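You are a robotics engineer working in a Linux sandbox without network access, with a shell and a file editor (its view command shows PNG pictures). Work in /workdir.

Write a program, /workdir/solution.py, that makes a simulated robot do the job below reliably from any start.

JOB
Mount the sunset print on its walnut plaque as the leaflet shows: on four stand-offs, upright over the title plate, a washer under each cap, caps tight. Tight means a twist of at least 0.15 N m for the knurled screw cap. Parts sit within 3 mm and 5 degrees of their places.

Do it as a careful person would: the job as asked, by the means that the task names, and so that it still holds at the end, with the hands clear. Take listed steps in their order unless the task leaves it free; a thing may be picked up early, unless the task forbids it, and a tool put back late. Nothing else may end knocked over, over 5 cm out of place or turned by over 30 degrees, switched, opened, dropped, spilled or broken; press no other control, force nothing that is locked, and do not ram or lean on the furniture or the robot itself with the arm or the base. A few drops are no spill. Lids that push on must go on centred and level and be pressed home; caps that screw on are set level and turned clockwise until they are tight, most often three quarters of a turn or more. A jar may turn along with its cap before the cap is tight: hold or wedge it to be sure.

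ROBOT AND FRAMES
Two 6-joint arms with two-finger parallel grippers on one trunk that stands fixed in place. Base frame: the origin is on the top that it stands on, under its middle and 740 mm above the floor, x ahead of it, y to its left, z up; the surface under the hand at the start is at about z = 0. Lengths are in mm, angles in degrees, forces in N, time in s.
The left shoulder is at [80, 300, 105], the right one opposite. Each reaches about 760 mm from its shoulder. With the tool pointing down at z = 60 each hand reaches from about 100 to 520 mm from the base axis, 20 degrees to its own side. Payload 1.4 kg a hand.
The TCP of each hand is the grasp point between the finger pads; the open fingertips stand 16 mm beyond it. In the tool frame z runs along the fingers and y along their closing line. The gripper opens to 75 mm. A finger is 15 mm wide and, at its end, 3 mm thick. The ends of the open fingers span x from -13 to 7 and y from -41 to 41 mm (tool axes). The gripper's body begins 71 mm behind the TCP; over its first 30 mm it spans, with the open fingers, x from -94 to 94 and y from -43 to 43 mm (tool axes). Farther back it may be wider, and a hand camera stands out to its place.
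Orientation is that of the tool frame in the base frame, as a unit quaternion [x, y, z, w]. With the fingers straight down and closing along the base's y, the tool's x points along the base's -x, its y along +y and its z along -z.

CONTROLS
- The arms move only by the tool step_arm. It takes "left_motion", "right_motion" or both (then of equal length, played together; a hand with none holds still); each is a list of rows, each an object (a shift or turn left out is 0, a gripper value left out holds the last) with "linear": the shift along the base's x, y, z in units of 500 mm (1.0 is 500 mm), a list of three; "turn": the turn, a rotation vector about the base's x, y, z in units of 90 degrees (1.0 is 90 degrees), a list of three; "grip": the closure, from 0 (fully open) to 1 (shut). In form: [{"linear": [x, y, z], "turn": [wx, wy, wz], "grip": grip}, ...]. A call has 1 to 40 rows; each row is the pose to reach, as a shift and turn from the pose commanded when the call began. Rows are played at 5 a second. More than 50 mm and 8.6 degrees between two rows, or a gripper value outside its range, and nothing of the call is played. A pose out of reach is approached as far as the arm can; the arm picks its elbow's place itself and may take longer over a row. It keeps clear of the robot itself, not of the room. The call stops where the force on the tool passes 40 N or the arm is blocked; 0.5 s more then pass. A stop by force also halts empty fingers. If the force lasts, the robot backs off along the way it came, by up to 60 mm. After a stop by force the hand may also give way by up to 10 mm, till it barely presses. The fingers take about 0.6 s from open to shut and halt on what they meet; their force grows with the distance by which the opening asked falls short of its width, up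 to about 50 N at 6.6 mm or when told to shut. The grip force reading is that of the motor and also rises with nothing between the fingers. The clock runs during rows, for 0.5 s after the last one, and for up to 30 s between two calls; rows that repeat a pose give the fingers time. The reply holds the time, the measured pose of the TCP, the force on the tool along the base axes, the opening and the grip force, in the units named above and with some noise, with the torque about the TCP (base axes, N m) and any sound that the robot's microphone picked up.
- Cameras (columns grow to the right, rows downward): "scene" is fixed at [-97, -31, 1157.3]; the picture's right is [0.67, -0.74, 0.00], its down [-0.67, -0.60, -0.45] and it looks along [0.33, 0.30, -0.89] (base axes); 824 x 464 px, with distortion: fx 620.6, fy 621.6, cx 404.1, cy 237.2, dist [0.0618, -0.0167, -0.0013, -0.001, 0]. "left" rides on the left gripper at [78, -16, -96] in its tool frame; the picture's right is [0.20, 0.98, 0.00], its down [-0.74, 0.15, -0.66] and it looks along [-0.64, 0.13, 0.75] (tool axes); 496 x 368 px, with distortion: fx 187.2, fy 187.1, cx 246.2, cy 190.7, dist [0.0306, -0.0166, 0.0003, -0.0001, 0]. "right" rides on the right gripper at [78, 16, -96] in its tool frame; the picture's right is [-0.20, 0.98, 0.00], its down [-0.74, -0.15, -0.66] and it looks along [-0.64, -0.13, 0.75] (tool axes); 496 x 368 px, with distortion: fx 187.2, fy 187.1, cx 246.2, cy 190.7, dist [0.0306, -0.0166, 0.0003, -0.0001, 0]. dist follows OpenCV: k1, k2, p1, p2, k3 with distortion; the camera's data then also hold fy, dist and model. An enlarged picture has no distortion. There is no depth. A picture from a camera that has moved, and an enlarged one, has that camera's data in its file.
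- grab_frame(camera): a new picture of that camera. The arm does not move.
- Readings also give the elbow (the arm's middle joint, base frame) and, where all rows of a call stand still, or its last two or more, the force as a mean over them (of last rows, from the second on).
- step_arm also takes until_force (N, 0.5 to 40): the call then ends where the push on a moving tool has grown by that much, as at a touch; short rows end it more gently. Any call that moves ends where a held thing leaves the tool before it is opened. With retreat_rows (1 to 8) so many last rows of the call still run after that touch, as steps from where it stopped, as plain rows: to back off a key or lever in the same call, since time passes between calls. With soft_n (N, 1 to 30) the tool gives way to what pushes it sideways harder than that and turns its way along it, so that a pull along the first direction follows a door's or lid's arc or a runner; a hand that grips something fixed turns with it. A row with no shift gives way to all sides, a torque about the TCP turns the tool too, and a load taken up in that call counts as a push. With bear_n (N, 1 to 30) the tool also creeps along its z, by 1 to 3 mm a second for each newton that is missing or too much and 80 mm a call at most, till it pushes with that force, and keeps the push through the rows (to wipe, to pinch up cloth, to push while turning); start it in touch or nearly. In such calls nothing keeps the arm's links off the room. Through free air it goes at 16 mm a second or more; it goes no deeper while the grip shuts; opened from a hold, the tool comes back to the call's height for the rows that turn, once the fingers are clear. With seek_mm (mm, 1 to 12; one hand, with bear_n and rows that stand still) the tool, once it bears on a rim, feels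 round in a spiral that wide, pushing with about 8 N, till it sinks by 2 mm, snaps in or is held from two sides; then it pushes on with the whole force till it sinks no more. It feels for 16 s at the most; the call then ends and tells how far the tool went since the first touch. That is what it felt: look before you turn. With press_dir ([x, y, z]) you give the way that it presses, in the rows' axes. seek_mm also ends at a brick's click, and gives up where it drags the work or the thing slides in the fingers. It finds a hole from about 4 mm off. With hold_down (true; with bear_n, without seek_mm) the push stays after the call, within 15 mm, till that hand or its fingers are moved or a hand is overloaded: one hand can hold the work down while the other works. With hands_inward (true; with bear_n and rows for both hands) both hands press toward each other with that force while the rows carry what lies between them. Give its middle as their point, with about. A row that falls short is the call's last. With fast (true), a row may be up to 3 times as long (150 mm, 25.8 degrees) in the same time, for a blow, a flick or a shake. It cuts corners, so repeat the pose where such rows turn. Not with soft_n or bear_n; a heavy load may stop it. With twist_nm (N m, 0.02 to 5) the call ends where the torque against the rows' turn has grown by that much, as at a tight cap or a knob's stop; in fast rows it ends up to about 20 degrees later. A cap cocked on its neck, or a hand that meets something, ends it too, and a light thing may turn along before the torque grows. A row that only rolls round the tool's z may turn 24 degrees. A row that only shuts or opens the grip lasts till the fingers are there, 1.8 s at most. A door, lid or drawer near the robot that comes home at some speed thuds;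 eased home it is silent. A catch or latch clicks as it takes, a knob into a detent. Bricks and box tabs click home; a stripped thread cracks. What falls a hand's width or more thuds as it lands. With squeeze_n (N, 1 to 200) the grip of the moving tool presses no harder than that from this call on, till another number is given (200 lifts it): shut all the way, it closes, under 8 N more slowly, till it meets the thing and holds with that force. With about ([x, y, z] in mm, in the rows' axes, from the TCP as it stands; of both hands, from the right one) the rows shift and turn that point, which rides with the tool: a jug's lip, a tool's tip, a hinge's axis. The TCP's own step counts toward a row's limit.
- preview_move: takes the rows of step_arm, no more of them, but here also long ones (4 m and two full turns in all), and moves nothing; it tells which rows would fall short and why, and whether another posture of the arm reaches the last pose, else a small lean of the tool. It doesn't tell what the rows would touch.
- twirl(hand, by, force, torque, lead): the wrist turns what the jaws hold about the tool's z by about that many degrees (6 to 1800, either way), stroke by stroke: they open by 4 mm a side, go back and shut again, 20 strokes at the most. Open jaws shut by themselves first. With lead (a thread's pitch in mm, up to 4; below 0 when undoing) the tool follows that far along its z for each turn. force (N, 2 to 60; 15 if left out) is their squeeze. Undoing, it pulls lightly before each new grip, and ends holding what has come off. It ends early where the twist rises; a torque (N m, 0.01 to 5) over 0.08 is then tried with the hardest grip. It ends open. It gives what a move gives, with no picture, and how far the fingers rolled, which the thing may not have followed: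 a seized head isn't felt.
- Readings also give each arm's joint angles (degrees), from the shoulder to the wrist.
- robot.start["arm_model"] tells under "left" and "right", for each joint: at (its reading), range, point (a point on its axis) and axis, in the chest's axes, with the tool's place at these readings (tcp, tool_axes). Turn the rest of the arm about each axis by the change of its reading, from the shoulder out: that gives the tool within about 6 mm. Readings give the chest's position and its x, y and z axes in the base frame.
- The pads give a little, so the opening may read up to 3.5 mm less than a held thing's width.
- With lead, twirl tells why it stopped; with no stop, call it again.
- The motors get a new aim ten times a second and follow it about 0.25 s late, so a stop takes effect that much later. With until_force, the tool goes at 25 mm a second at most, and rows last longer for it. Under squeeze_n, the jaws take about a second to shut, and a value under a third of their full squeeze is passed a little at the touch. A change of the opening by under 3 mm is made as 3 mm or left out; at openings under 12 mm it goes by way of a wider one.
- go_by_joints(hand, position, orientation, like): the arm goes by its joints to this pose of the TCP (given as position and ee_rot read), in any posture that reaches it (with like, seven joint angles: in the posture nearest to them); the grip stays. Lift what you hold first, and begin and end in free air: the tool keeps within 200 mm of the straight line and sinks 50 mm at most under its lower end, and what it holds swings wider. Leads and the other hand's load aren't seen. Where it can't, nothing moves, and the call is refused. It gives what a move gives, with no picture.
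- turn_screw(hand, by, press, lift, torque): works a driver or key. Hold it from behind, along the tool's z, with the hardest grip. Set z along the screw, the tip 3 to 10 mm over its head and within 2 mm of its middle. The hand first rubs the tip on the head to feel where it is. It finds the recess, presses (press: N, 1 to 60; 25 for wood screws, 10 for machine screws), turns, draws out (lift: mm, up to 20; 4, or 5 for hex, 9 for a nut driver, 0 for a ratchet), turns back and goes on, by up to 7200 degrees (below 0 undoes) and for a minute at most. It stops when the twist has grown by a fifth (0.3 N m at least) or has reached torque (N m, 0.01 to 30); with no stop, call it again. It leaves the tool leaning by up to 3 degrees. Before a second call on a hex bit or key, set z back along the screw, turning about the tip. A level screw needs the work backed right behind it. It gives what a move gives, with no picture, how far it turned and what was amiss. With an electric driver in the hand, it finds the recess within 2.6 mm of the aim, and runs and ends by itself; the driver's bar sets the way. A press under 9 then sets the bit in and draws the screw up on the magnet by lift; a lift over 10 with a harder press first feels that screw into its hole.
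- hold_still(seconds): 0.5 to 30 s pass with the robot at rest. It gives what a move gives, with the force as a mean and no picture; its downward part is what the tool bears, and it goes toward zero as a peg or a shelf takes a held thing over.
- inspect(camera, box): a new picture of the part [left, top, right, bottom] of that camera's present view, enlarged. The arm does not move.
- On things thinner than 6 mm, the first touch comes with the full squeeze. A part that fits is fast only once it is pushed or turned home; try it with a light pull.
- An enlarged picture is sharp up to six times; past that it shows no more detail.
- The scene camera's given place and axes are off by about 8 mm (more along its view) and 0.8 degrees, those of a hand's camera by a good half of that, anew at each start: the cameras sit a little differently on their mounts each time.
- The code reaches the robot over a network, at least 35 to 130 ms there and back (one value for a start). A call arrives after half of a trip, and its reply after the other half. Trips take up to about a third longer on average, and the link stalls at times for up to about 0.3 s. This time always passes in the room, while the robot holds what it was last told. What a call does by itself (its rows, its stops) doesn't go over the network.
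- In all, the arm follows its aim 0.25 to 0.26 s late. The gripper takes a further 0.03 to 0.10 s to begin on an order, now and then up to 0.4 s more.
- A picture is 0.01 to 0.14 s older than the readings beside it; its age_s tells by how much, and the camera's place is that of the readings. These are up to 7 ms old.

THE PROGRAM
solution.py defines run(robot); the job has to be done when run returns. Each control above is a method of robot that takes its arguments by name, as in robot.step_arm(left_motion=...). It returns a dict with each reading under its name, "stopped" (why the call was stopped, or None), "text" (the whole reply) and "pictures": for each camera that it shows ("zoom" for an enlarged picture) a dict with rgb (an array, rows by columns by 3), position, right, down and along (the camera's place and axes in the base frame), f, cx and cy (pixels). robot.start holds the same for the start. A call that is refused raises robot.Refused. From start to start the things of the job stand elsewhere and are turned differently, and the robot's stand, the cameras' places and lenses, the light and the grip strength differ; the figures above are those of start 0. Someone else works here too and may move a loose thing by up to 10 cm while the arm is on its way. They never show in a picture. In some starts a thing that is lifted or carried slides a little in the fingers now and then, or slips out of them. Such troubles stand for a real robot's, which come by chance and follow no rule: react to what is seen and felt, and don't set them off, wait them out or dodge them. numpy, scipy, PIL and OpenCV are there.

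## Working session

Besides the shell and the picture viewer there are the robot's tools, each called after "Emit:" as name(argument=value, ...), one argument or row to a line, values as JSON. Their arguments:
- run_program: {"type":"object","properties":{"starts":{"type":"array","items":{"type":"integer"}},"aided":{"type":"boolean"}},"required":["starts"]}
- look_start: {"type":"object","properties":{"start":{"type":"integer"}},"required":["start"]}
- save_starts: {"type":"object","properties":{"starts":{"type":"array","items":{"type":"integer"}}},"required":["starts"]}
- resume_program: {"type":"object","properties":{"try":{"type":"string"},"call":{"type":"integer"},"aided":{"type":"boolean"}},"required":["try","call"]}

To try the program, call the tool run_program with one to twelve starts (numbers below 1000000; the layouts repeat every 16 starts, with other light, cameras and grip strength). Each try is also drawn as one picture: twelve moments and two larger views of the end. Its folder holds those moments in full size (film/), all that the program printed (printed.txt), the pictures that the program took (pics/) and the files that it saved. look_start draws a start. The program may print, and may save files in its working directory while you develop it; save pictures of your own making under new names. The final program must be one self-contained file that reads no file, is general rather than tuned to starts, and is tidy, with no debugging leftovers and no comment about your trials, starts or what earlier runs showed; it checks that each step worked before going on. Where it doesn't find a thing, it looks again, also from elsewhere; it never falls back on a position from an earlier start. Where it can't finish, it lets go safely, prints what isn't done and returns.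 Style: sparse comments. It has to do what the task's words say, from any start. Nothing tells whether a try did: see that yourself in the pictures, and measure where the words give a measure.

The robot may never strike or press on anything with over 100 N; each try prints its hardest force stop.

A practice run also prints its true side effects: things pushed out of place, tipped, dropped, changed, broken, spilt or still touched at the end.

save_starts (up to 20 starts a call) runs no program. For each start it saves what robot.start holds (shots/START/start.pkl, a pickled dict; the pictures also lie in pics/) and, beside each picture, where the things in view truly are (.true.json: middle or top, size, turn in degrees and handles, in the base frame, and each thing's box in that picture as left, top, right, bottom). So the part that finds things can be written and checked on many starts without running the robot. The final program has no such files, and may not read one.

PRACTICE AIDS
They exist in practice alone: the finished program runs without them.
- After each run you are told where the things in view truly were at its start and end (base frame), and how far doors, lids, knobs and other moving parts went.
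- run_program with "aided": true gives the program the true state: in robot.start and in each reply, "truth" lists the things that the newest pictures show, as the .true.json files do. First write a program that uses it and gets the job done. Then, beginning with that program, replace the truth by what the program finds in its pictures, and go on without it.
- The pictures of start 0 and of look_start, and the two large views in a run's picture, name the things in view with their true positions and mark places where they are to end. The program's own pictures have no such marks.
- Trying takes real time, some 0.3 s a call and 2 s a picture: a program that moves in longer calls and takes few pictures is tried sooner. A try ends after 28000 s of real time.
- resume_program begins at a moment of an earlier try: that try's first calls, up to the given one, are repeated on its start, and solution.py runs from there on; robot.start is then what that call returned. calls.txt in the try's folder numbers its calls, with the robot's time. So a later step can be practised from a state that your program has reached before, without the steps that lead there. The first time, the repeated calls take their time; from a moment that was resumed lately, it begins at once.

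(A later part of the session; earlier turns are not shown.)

```bash
cd /workdir && cat src/sheet.py
```

```text
DEPTH, GAP, TILTS, STEEP = 17., 22., (3., 6., 10., 14., 18., 24., 30.), 12.
SHEET = vec(*((x, y, z) for x in np.linspace(-1, 1, 7) * PRINT[0] for y in np.linspace(-1, 1, 5) * PRINT[1] for z in (-1, 0)))
FACE = vec(*((x, 0., z) for z in range(16, -30, -3) for x in np.linspace(.75 * (z - 25), 7, 6)))
PALM = vec(*((x, 0., -64.) for x in range(-96, 12, 8)), (55., 0., -90.), (85., 0., -80.))


class Pinch:
    """A way to hold the print by its faces. T is the tool's pose in the print's frame; away takes the fingers off it."""

    def __init__(self, arm, edge, offset, angle, flip):
        E, z, y = pose(rz(90 * edge)), rz(angle) @ vec(1, 0, 0), UP * flip
        tip = vec(DEPTH - PRINT[edge % 2], offset, -.5)
        self.arm, self.T, self.spot = arm, E @ pose(np.c_[np.cross(y, z), y, z], tip - 16 * z), app(E, tip - 8 * z)
        self.away = next(-d * E[:3, 0] for d in range(27, 200, 3)
                         if not within(app(self.T, np.r_[FACE, PALM]) - d * E[:3, 0], PRINT, 9).any())
        self.fits = np.linalg.norm(self.away) < 40 and not within(app(self.T, PALM), PRINT, 8).any()
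        self.cost, self.snags = (angle / 50) ** 2 + (offset / 70) ** 2 + .7 * (flip != arm.chain.sign), 0
        self.name = arm.side[0], edge, offset, angle, int(flip * arm.chain.sign)  #D


class Sheet(Thing):
    """The print as it rides on a carrier, an arm or the plaque. The belief keeps how it has shifted about a pivot."""
    weight, top = 2., 60.

    def __init__(self, at, carrier, T, pivot, sigma):
        self.belief, self.model, self.at, self.uses = carrier.belief, print_model, at, np.r_[at, carrier.at]
        self.carrier, self.T, self.pivot = carrier, T, pivot
        self.belief.reset(at, np.zeros(6), sigma)

    def held(self, x=None):
        return self.T @ moved(pose(p=self.pivot), (self.belief.x if x is None else x)[self.at]) @ pose(p=-self.pivot)

    def pose(self, x=None):
        return self.carrier.pose(x) @ self.held(x)

    def points(self):
        return app(self.held(), SHEET)

    def locate(self, view, guesses=()):
        """Learns from this picture, also trying these poses of the print. Tells whether it was found."""
        fit = max((self.measure(view, None, P) for P in (None, *guesses)), key=lambda fit: fit.hits() * fit.share())
        print(f'      sheet {fit.share():.2f} {fit.hits()}', gap(fit.T, self.pose()))  #D
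        return self.accept(fit)


class Lie:
    """The print at P on a support of some size, over whose far edge it tips when lifted at a spot."""

    def __init__(self, P, support=None, size=HOLES[2]):
        self.P, self.support, self.size = P, P if support is None else support, size

    def hinge(self, spot):
        """That edge, as a pose with x away from the spot; None if the print would tip over a corner."""
        middle = app(inv(self.support), self.P[:3, 3])
        way = (middle - app(inv(self.support) @ self.P, spot))[:2]
        reach = (np.sign(way) * self.size[:2] - middle[:2]) / (way + 1e-9)
        k = int(np.where(reach > 0, reach, np.inf).argmin())
        if abs(middle[:2] + way * reach[k])[1 - k] > self.size[1 - k] - 8:
            return None
        return self.support @ pose(rz(90 * k + 180 * (way[k] < 0))) @ pose(p=(self.size[k], 0, middle[2] - 1))

    def tool(self, pinch, tilt, lift=90., T=None):
        """The pose of a tool that holds the print, tipped by tilt, as T; or its edge, with the print tipped only by lift."""
        H = self.hinge(pinch.spot)
        held, now = (H @ pose(ry(a)) @ inv(H) @ self.P for a in (tilt, min(lift, tilt)))
        return shifted(held @ (pinch.T if T is None else T), app(now, pinch.spot) - app(held, pinch.spot))

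    def stations(self, pinch, tilt, T=None):
        """Tool poses: holding the tipped print, round the edge of the lying one, and drawn back from that."""
        flat = self.tool(pinch, tilt, 0., T)
        return self.tool(pinch, tilt, T=T), flat, shifted(flat, self.P[:3, :3] @ pinch.away)

    def play(self, tool):
        """How far the open fingers stay from the print's faces."""
        T = inv(self.P) @ tool
        sides = [(app(T, FACE + (0, s * GAP / 2, 0)) + .5 * UP) * (1, 1, s * np.sign(T[2, 1])) for s in (-1, 1)]
        return min(P[within(P, PRINT, 3), 2].min(initial=9.) for P in sides)


class Push:
    """A way to shove the print on the tips of the studs: the back of a finger meets its rim as the gripper opens."""
    NARROW, BACK, SPREAD = 14., vec(-2., 2.8, 10.), np.linalg.norm(HOLES[0])

    def __init__(self, edge, place):
        self.way = rz(90 * edge)[:, 0]
        self.spot = rz(90 * edge) @ vec(-PRINT[edge % 2], place * PRINT[1 - edge % 2], -.5)
        twist = np.linalg.pinv(np.c_[np.eye(2), np.cross(UP, self.spot)[:2] / self.SPREAD]) @ self.way[:2]
        self.shifts = twist[:2] + twist[2] * np.cross(UP, HOLES)[:, :2] / self.SPREAD
        self.name = edge, round(float(place), 2)  #D

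    def reach(self, misses):
        """How far to push so that the holes miss their studs least, and by how much that lessens the misses."""
        misses = misses[:, :2]
        d = max(0., -(misses * self.shifts).sum() / (self.shifts ** 2).sum())
        return d, (np.linalg.norm(misses) - np.linalg.norm(misses + d * self.shifts)) / 2

    def tool(self, P, hand, lean):
        """The pose from which to push; hand tells which finger does it."""
        R = down(heading(P[:3, :3] @ self.way) - 90 * hand, lean)
        return pose(R, app(P, self.spot) - R @ ((self.BACK + (0., self.NARROW / 2 + 5., 0.)) * (1, hand, 1)))

    def opening(self, P, tool):
        """The opening at which the finger meets the rim."""
        return 2 * (abs(app(inv(tool) @ P, self.spot)[1]) - self.BACK[1])


class Mounting:
    """Brings the print from its rest onto the studs, if need be from hand to hand."""
    SLIP, WIDE, TIPS, FALL = vec(6., 6., .5, 1.5, 1.5, 3.), 38., STUDS[0, 2] + 1., SEAT[2] - STUDS[0, 2] - 1.
    THREADINGS = vec((0, 0, 0, 0), (1, 1, 1, 1), *(np.roll((1, 1, 0, 0), k) for k in range(4)))

    def __init__(self, scene):
        self.scene, self.at = scene, scene.belief.add(np.zeros(6), np.ones(6))
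        self.pinch, self.retreat, self.perched, self.lost = None, None, None, False
        self.berth, self.searches, self.empty = 5., 0, {}
        self.pinches = [pinch for arm in scene.arms for edge in range(4)
                        for offset in ((-55, -28, 0, 28, 55) if edge % 2 else (-40, -20, 0, 20, 40)) for angle in range(-60, 61, 15)
                        for flip in (1, -1) if (pinch := Pinch(arm, edge, offset, angle, flip)).fits]
        self.pushes = [Push(edge, place) for edge in range(4) for place in np.linspace(-.84, .84, 7)]
        fists = np.array([app(pinch.T, FIST[:, :3]) for pinch in self.pinches])
        sides, bearings = np.array([(pinch.arm.chain.sign, heading(pinch.T[:3, 2])) for pinch in self.pinches]).T
        apart = np.array([(np.linalg.norm(fists[:, :, None] - fist, axis=-1) - FIST[:, 3:] - FIST[:, 3]).min((1, 2)) for fist in fists])
        skew = np.abs(wrap((bearings - bearings[:, None]) * sides - 100))
        cost = 1.5 + (np.maximum(skew - 25, 0) / 30) ** 2 + (np.maximum(35 - apart, 0) / 20) ** 2
        self.passing = np.where((sides != sides[:, None]) & (apart > 10) & (skew < 66), cost, np.inf)

    def step(self):
        """Does what comes next. Tells whether the print is mounted."""
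        arm = self.scene.holder()
        if self.scene.mounted:
            return True
        if self.lost:
            self.find()
        elif self.perched:
            self.nudge()
        elif arm is None:
            self.take()
        else:
            meeting = self.next_meeting()
            self.hand_over(*meeting) if meeting else self.lay(arm)
        return False

    def holds(self, arm):
        """The print is too thin to show in the opening, but the motor presses harder on it than on nothing."""
        return arm.squeeze > 1.15 * self.empty[arm]

    def recover(self):
        if self.retreat:
            self.withdraw()
            self.lost = self.scene.holder() is None
        arm = self.scene.holder()
        if arm and not self.holds(arm):
            self.scene.stray, arm.hold, self.lost = pose(p=(*arm.hold.pose()[:2, 3], PRINT[2])), None, True
        elif arm:
            self.pinch.snags += 1
        self.scene.recover()

    def give_up(self):
        """Lays the print where that is easiest."""
        if arm := self.scene.holder():
            rest = self.scene.rest
            lies = [self.on_studs()] + [Lie(pose(rz(yaw), rest[:3, 3] + PRINT[2] * UP), rest, REST) for yaw in range(0, 360, 15)]
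            self.scene.hand_room(arm)
            lie = min(lies, key=lambda lie: self.effort(self.pinch, lie)[0])
            self.lower(arm, lie, self.carry(arm, lie))

    def on_studs(self):
        return Lie(self.scene.plaque.pose() @ pose(p=vec(*SEAT[:2], self.TIPS - 2.)))

    def lying(self):
        scene = self.scene
        return Lie(scene.print.pose(), scene.rest, REST) if scene.stray is None else Lie(scene.stray)

    def effort(self, pinch, lie):
        """The cost of making or giving up this pinch, and the tilt that it takes."""
        best, arm = (np.inf, None), pinch.arm
        if lie.hinge(pinch.spot) is None or np.linalg.norm(app(lie.P @ pinch.T, Chain.HAND) - arm.chain.base) > 620:
            return best
        for tilt in TILTS:
            if (cost := (tilt / 14) ** 2) < best[0]:
                held, flat, back = lie.stations(pinch, tilt)
                tools = flat, back, held, moved(flat, gap(back, flat) / 2), shifted(held, 25 * UP), shifted(back, 25 * UP)
                if (cost := cost + self.scene.strain(arm, tools, GAP, 2.5)) < best[0]:
                    cost += (max(0., 6 - lie.play(flat)) / 1.5) ** 2 + (max(0., abs(arm.solve(held)[4]) - 60) / 20) ** 2
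                    best = min(best, (cost, tilt), key=lambda b: b[0])
        return best

    def efforts(self, lie):
        out = []
        for arm in self.scene.arms:
            self.scene.hand_room(arm, self.berth)
            out += [self.effort(pinch, lie)[0] for pinch in self.pinches if pinch.arm is arm]
        return np.array(out)

    def tilt(self, pinch, lie):
        self.scene.hand_room(pinch.arm, self.berth)
        tilt = self.effort(pinch, lie)[1]
        if tilt is None:
            self.berth /= 2
            raise Setback('there is no room to hold the print there')
        return tilt

    def prospects(self):
        """For each pinch, the cost of laying the print on the studs from it, and of making it and all that must follow."""
        own, snags = np.array([(pinch.cost, pinch.snags) for pinch in self.pinches]).T
        end = 1.5 * self.efforts(self.on_studs()) + 2 * snags
        whole = own + 2 * snags + end
        for _ in range(3):
            whole = own + 2 * snags + np.minimum(end, (self.passing + whole).min(1))
        return end, whole

    def first_pinch(self):
        costs = self.efforts(self.lying()) + self.prospects()[1]
        print('print plan', self.pinches[costs.argmin()].name, f'{costs.min():.1f}')  #D
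        if not np.isfinite(costs.min()):
            self.berth /= 2
            raise Setback('the print cannot be grasped where it lies')
        return self.pinches[costs.argmin()]

    def next_meeting(self):
        """The other hand's pinch and the print's pose for a hand-over; None if the print is better laid down as it is held."""
        (end, whole), now = self.prospects(), self.pinches.index(self.pinch)
        onward, best = self.passing[now] + whole, (end[now], None)
        for k in np.argsort(onward)[:40]:
            if onward[k] < best[0]:
                cost, P = self.meeting(self.pinches[k])
                best = min(best, (onward[k] + max(0., cost - 2.), (self.pinches[k], P)), key=lambda b: b[0])
        print('  onward', f'{end[now]:.1f} {onward.min():.1f} {best[0]:.1f}', best[1] and (best[1][0].name, best[1][1][:3, 3], round(heading(best[1][1][:3, 0]))))  #D
        return best[1]

    def meeting(self, taking):
        """The best place to hold the print level for this pinch of the other hand, with its cost."""
        scene, pair, places, best = self.scene, (self.pinch, taking), [], (np.inf, None)
        grips, between = (inv(self.pinch.arm.hold.held()), taking.T), heading(self.pinch.T[:3, 2] + taking.T[:3, 2])
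        for x, y, z, yaw in itertools.product(range(220, 461, 60), range(-180, 181, 60), (130, 210), range(-45, 46, 15)):
            P = pose(rz(yaw - between), (x, y, z))
            qs = [pinch.arm.solve(P @ T) for pinch, T in zip(pair, grips)]
            room = [pinch.arm.chain.room(q) for pinch, q in zip(pair, qs)]
            if min(room) > 6:
                places.append((sum((max(0., abs(q[4]) - 45) / 25) ** 2 + (max(0., 18 - r) / 12) ** 2 for q, r in zip(qs, room))
                               + abs(y) / 400 + (x + z) / 600, P, qs))
        for cost, P, qs in sorted(places, key=lambda place: place[0]):
            for pinch, T, other, q in zip(pair, grips, pair[::-1], qs[::-1]):
                if cost < best[0]:
                    scene.hand_room(pinch.arm)
                    cost += np.inf if scene.room.distance(np.pad(app(P, SHEET), ((0, 0), (0, 1)))).min() < 35 else 0.
                    scene.room.balls = arm_balls(other.arm, q)
                    cost += scene.strain(pinch.arm, [P @ shifted(T, n * pinch.away) for n in (0, 1, 2)], self.WIDE, 6.)
            best = min(best, (cost, P), key=lambda b: b[0])
        return best

    def confirm(self, arm):
        """Looks whether the print lies as believed. If not, its rest may have been moved with it."""
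        scene, before = self.scene, self.scene.print.pose()
        wide, far = arm.look(), scene.overhead.zoom(before[:3, 3], 420)
        fits = [scene.print.watch(view) for view in (far, wide)]
        print('  print seen', [fit and (round(fit.share(), 2), int(fit.hits())) for fit in fits], gap(scene.print.pose(), before))  #D
        if not any(fits):
            self.lost = not scene.print.find([scene.overhead.look(), wide])
            scene.rest = scene.print.pose() @ inv(before) @ scene.rest
            raise Setback('the print is not where it was')

    def ready(self, arm, T, width):
        """Goes to this pose, and feels there what it is to hold nothing."""
        self.scene.travel(arm, leaning(arm, T), width)
        arm.grip(0., 7, squeeze_n=200)
        self.empty[arm] = arm.squeeze
        arm.grip(width, 3)

    def shut(self, pinch):
        arm = pinch.arm
        arm.grip(0., 7)
        print(f'  shut {arm.width:.1f} {arm.squeeze:.0f}/{self.empty[arm]:.0f}', arm.aim - arm.q, arm.force)  #D
        if not self.holds(arm):
            raise Setback('the fingers missed the print')
        arm.hold, self.pinch, self.retreat = Sheet(self.at, arm, inv(pinch.T), pinch.spot, self.SLIP), pinch, None
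        pinch.snags -= 1

    def take(self):
        scene, pinch = self.scene, self.first_pinch()
        arm, tilt = pinch.arm, self.tilt(pinch, self.lying())
        pinch.snags += .5
        scene.park(scene.other(arm))
        self.ready(arm, shifted(self.lying().stations(pinch, tilt)[2], 45 * UP), GAP)
        if scene.stray is None:
            self.confirm(arm)
        held, flat, back = self.lying().stations(pinch, tilt)
        lifted = [self.lying().tool(pinch, tilt, lift) for lift in np.arange(STEEP, 31., 6.)]
        pinch.snags += .5
        self.retreat = arm, GAP, None, back
        for T in back, flat:
            arm.slide(T, within=2.)
            print('  off', gap(arm.tool(), T)[:3])  #D
            if math.dist(arm.tool()[:3, 3], T[:3, 3]) > 4.5:
                raise Setback('the hand is held back')
        self.retreat = arm, GAP, flat, back
        arm.slide(lifted[0], within=3.)
        self.shut(pinch)
        scene.stray, scene.things = None, [thing for thing in scene.things if thing is not scene.print]
        arm.follow([q for a, b in zip(lifted, lifted[1:] + [shifted(held, 30 * UP)]) for q in arm.straight(b, a) or [None]], 12.)
        self.feel(arm)

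    def feel(self, arm):
        if not self.holds(arm):
            raise Setback('the print has left the fingers')

    def measure(self, arm):
        """Has the other hand's camera find how the print sits in the fingers. Tells whether it also saw the plaque."""
        scene, sheet, seen = self.scene, arm.hold, False
        self.feel(arm)
        for doubts in (.3, 1.5, 1.5):
            try:
                view = scene.regard([scene.other(arm)], app(sheet.pose(), SHEET), 280.).zoom(sheet.pose()[:3, 3], 420)
            except Blind:
                break
            view = view.covered(arm_hulls(arm, arm.q, arm.width))
            scene.belief.loosen(self.at, doubts * self.SLIP)
            seen = self.follow_plaque(view, sheet, 15.)
            found = sheet.locate(view, [sheet.pose() @ pose(rz(turn), sheet.pivot) @ pose(p=-sheet.pivot) for turn in (6, -6, 13, -13, 24, -24)])
            arm.robot.stash('sheet', view, P=sheet.pose(), plaque=scene.plaque.pose(), stack=list(scene.stack))  #D
            print('    sheet', found, sheet.belief.x[self.at])  #D
            if found:
                break
        return seen

    def follow_plaque(self, view, sheet, margin):
        """Learns where the plaque is from what the print leaves to be seen of it. Tells whether that was enough."""
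        scene = self.scene
        before = scene.plaque.pose()  #D
        scene.belief.loosen(scene.plaque.at, NUDGE)
        fit = scene.follow(scene.plaque, view.covered([app(sheet.pose(), SHEET * (1 + margin / PRINT * (1, 1, 0)))]))
        print('    plaque', fit and (round(fit.share(), 2), int(fit.hits())), gap(scene.plaque.pose(), before))  #D
        return fit is not None

    def hand_over(self, taking, P):
        scene, giving = self.scene, self.pinch
        giver, taker = giving.arm, taking.arm
        taking.snags += 1
        scene.park(taker)
        scene.travel(giver, giver.solve(P @ inv(giver.hold.held())))
        self.measure(giver)
        flat, back = (giver.hold.pose() @ shifted(taking.T, n * taking.away) for n in (0, 2))
        self.ready(taker, back, self.WIDE)
        self.retreat = taker, self.WIDE, None, back
        taker.slide(flat, within=2.)
        away = giver.hold.pose()[:3, :3] @ giving.away
        self.shut(taking)
        self.retreat = giver, self.WIDE, None, shifted(giver.tool(), 2 * away)
        self.withdraw()
        scene.park(giver)
        self.feel(taker)

    def withdraw(self):
        """Opens the fingers that are round the print's edge and takes them away."""
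        (arm, width, flat, back), self.retreat = self.retreat, None
        arm.hold = None
        arm.grip(width, 3)
        if flat is not None:
            arm.slide(flat, 5., within=2.5)
        arm.slide(back, 8.)
        arm.rise(45., 20.)

    def carry(self, arm, lie, swing=0.):
        """Takes the print over the place where it is to lie, or aside of that by a swing of the arm. Gives its tilt."""
        tilt = self.tilt(self.pinch, lie)
        T = lie.tool(self.pinch, tilt, T=inv(arm.hold.held()))
        goals = (arm.solve(shifted(T, h * UP)) for h in (35, 25, 15))
        self.scene.travel(arm, next((q + swing * np.eye(6)[0] for q in goals if arm.chain.room(q) > 1), None))
        return tilt

    def lower(self, arm, lie, tilt):
        """Lays the print down. The fingers stay shut while it is so steep that it would slide."""
        T = inv(arm.hold.held())
        held, flat, back = lie.stations(self.pinch, tilt, T)
        arm.slide(shifted(held, 9 * UP), within=1.5)
        for lift in np.arange(max(tilt, STEEP), STEEP - 1, -6.):
            arm.slide(lie.tool(self.pinch, tilt, lift, T), 6.)
        self.retreat, self.scene.stray, self.lost = (arm, GAP, flat, back), lie.P, True
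        self.withdraw()

    def lay(self, arm):
        """Lays the print on the tips of the studs, its holes as near to them as can be."""
        scene, before = self.scene, self.scene.plaque.pose()
        scene.park(scene.other(arm))
        tilt = self.carry(arm, self.on_studs())
        near = math.dist(arm.chain.base, before[:3, 3]) < 450
        hidden = near and scene.vantage([scene.other(arm)], app(arm.hold.pose(), SHEET), 280.)[0] > 7.5
        if hidden:
            self.carry(arm, self.on_studs(), 30 * arm.chain.sign - heading(before[:3, 3] - arm.chain.base))
        seen = self.measure(arm)
        scene.park(scene.other(arm))
        if hidden:
            self.carry(arm, self.on_studs())
        if not self.follow_plaque(arm.look(), arm.hold, 4.) and not seen:
            scene.find_plaque(arm)
        print('  lay tilt', tilt, gap(scene.plaque.pose(), before))  #D
        if stride(scene.plaque.pose(), before) > 15:
            raise Setback('the plaque is not where it was')
        self.feel(arm)
        self.lower(arm, self.on_studs(), tilt)
        self.perch(pose(p=vec(*SEAT[:2], self.TIPS)))

    def perch(self, T):
        """Takes a first look at the print on the studs."""
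        self.perched = Sheet(self.at, self.scene.plaque, T, np.zeros(3), np.ones(6))
        self.review(6.)

    def review(self, shift):
        """Looks from above whether the print has dropped onto the stand-offs, still rests on studs, or has left them."""
        scene, sheet, self.lost = self.scene, self.perched, True
        for _ in range(3):
            view = scene.regard(scene.arms, app(sheet.pose(), SHEET), 260.).zoom(sheet.pose()[:3, 3], 400)
            if self.follow_plaque(view, sheet, 3. + shift):
                break
        self.observe(view, shift)
        off = self.misses()
        if self.dropped() and np.abs(off[:, :2]).max() < 3:
            scene.mounted, scene.stack, scene.stray, self.perched = True, [SEAT[2]] * 4, None, None
        elif not within(app(inv(sheet.held()), STUDS), PRINT, 1.).all():
            self.perched = None

    def observe(self, view, shift=0.):
        """Finds how the print lies, which may have shifted so far. Each hole is on the tip of its stud, or round its foot."""
        scene, sheet, guesses, self.lost = self.scene, self.perched, [], True
        if shift:
            scene.belief.loosen(self.at, (shift, shift, 6., 4., 3., shift / 2))
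            level = pose(rz(heading(sheet.pose()[:3, 0])), (*sheet.pose()[:2, 3], 0.))
            lies = [(np.eye(3), self.TIPS), (np.eye(3), SEAT[2])] + [(R(s * a), 45.7) for R, a in ((rx, 6.5), (ry, 3.7)) for s in (-1, 1)]
            guesses = [level @ pose(R, z * UP) for R, z in lies]
        if not sheet.locate(view, guesses):
            scene.robot.stash('seated', view, P=sheet.pose(), plaque=scene.plaque.pose(), stack=list(self.scene.stack))  #D
            raise Setback('the print is not where it was')
        print('  holes', self.misses().round(1).tolist())  #D
        through = min(self.THREADINGS, key=lambda t: np.abs(self.misses()[:, 2] - t * self.FALL).max())
        if shift and np.abs(self.misses()[:, 2] - through * self.FALL).max() < 4.5:
            noise = np.diag(np.c_[np.where(through, 1.2, 99.)[:, None] * (1, 1), [.3] * 4].ravel() ** 2)
            scene.belief.learn(lambda x: (self.misses(x) - np.outer(through, self.FALL * UP)).ravel(), self.at, noise)
            print('  holes', self.misses().round(1).tolist(), through)  #D
        scene.robot.stash('seated', view, P=sheet.pose(), plaque=scene.plaque.pose(), stack=list(self.scene.stack))  #D
        scene.stray, self.lost = sheet.pose(), False

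    def dropped(self):
        return self.misses()[:, 2].max() < .7 * self.FALL

    def misses(self, x=None):
        return app(self.perched.held(x), HOLES) - STUDS - UP

    def best_push(self):
        """The push that does most for its cost: push, arm, finger and lean."""
        scene, P, best = self.scene, self.perched.pose(), (np.inf,)
        gains = {push: push.reach(self.misses()) for push in self.pushes}
        most = max(.01, *(gain for _, gain in gains.values()))
        for arm in scene.arms:
            scene.hand_room(arm)
            for (push, (d, gain)), hand, lean in itertools.product(gains.items(), (1, -1), (0., 12., -12., 24., -24.)):
                T = push.tool(P, hand, lean)
                cost = 5 * (1 - gain / most) + (lean / 24) ** 2 + .7 * (arm in scene.parked) - T[:3, 0] @ (T[:3, 3] - P[:3, 3]) / 110
                if gain > 0 and cost < best[0]:
                    cost += scene.strain(arm, [T, shifted(T, 25 * UP)], Push.NARROW + 10 + 2 * d)
                    best = min(best, (cost, push, arm, hand, lean), key=lambda b: b[0])
        if best[0] == np.inf:
            self.perched = None
            raise Setback('the print cannot be pushed into place')
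        return best[1:]

    def nudge(self):
        """Shoves the print a little toward where its holes meet the studs."""
        scene, sheet = self.scene, self.perched
        push, arm, hand, lean = self.best_push()
        print('push', push.name, arm.side, hand, lean, np.round(push.reach(self.misses()), 1))  #D
        scene.park(scene.other(arm))
        scene.travel(arm, arm.solve(shifted(push.tool(sheet.pose(), hand, lean), 25 * UP)), Push.NARROW)
        for height in (12., 0.):
            self.observe(arm.look())
            arm.slide(shifted(push.tool(sheet.pose(), hand, lean), height * UP), 6., within=1.5)
        self.observe(arm.look(), .5)
        short, heights = 0., self.misses()[:, 2]
        for n in range(3):
            d = push.reach(self.misses())[0]
            if self.dropped() or n and (d < .7 or short > 1.5 or np.abs(self.misses()[:, 2] - heights).max() > 5):
                break
            width = push.opening(sheet.pose(), arm.tool()) + 2 * (max(d, .8) + short)
            arm.widen(width)
            arm.grip(Push.NARROW, 2)
            self.observe(arm.look(), d / 2 + 1.)
            short = max(-2., (width - push.opening(sheet.pose(), arm.tool())) / 2)
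            print(f'  pushed {d:.1f} at {width:.1f} short {short:.1f}', arm.aim - arm.q)  #D
        arm.rise(25.)
        self.review(2.)

    def find(self):
        """Searches for the print, which may lie anyhow: where it was last, and then all over the table."""
        scene, best, self.perched = self.scene, None, None
        scene.things = [thing for thing in scene.things if thing is not scene.print]
        (x, y), arms, views = self.lying().P[:2, 3], scene.arms, []
        self.searches += 1
        if self.searches > 1:
            (x, y, _), _ = matches(scene.search() + [scene.overhead.look()], print_pattern, 40., count=1)[0]
        for distance in (330., 260.):
            arm = scene.regard(arms, SHEET + (x, y, 40.), distance)
            arms, views = [arm], views + [arm.look()]
            (x, y, yaw), score = matches(views, print_pattern, 40., count=1)[0]
            print('  pattern', x, y, yaw, score)  #D
            if score < .25:
                raise Setback('the print is not to be seen')
        for view, thing in itertools.product(views, scene.things):
            scene.follow(thing, view)
        for view in views:
            arm.place(view)
        for z, lean in itertools.product((41., 22., 55.), (vec(0, 0, 0), *(15 * circle(4)))):
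            T = pose(rz(yaw) @ rotv(lean), views[0].on_plane(views[0].project(vec(x, y, 40.)), z))
            fit = track(views, print_model, T, doubt((15., 15., 15.), 10.), (24, 14, 8, 4, 2))
            best = fit if best is None or fit.hits() > best.hits() else best
        print(f'  found print {best.share():.2f} {best.hits()}', best.T[:3, 3], best.T[:3, 2])  #D
        for view in views: arm.robot.stash('sheet', view, P=best.T, plaque=None)  #D
        if best.share() < .65 or best.hits() < 100:
            raise Setback('the print is not to be seen')
        self.lost, self.searches, scene.stray, P = False, 0, best.T, best.T
        if np.abs(app(inv(scene.plaque.pose()) @ P, HOLES) - STUDS).max() < 18:
            self.perch(inv(scene.plaque.pose()) @ P)
        elif P[2, 2] > .998 and abs(P[2, 3] - PRINT[2]) < 4 and not within(app(inv(scene.plaque.pose()), P[:3, 3]), PLAQUE):
            scene.stray = None
            scene.belief.reset(scene.print.at, (*P[:2, 3], heading(P[:3, 0])), (2., 2., 1.))
            scene.things.append(scene.print)
            if not within(app(inv(scene.rest), P[:3, 3]), REST):
                scene.rest = pose(scene.rest[:3, :3], (*P[:2, 3], 0.))
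```

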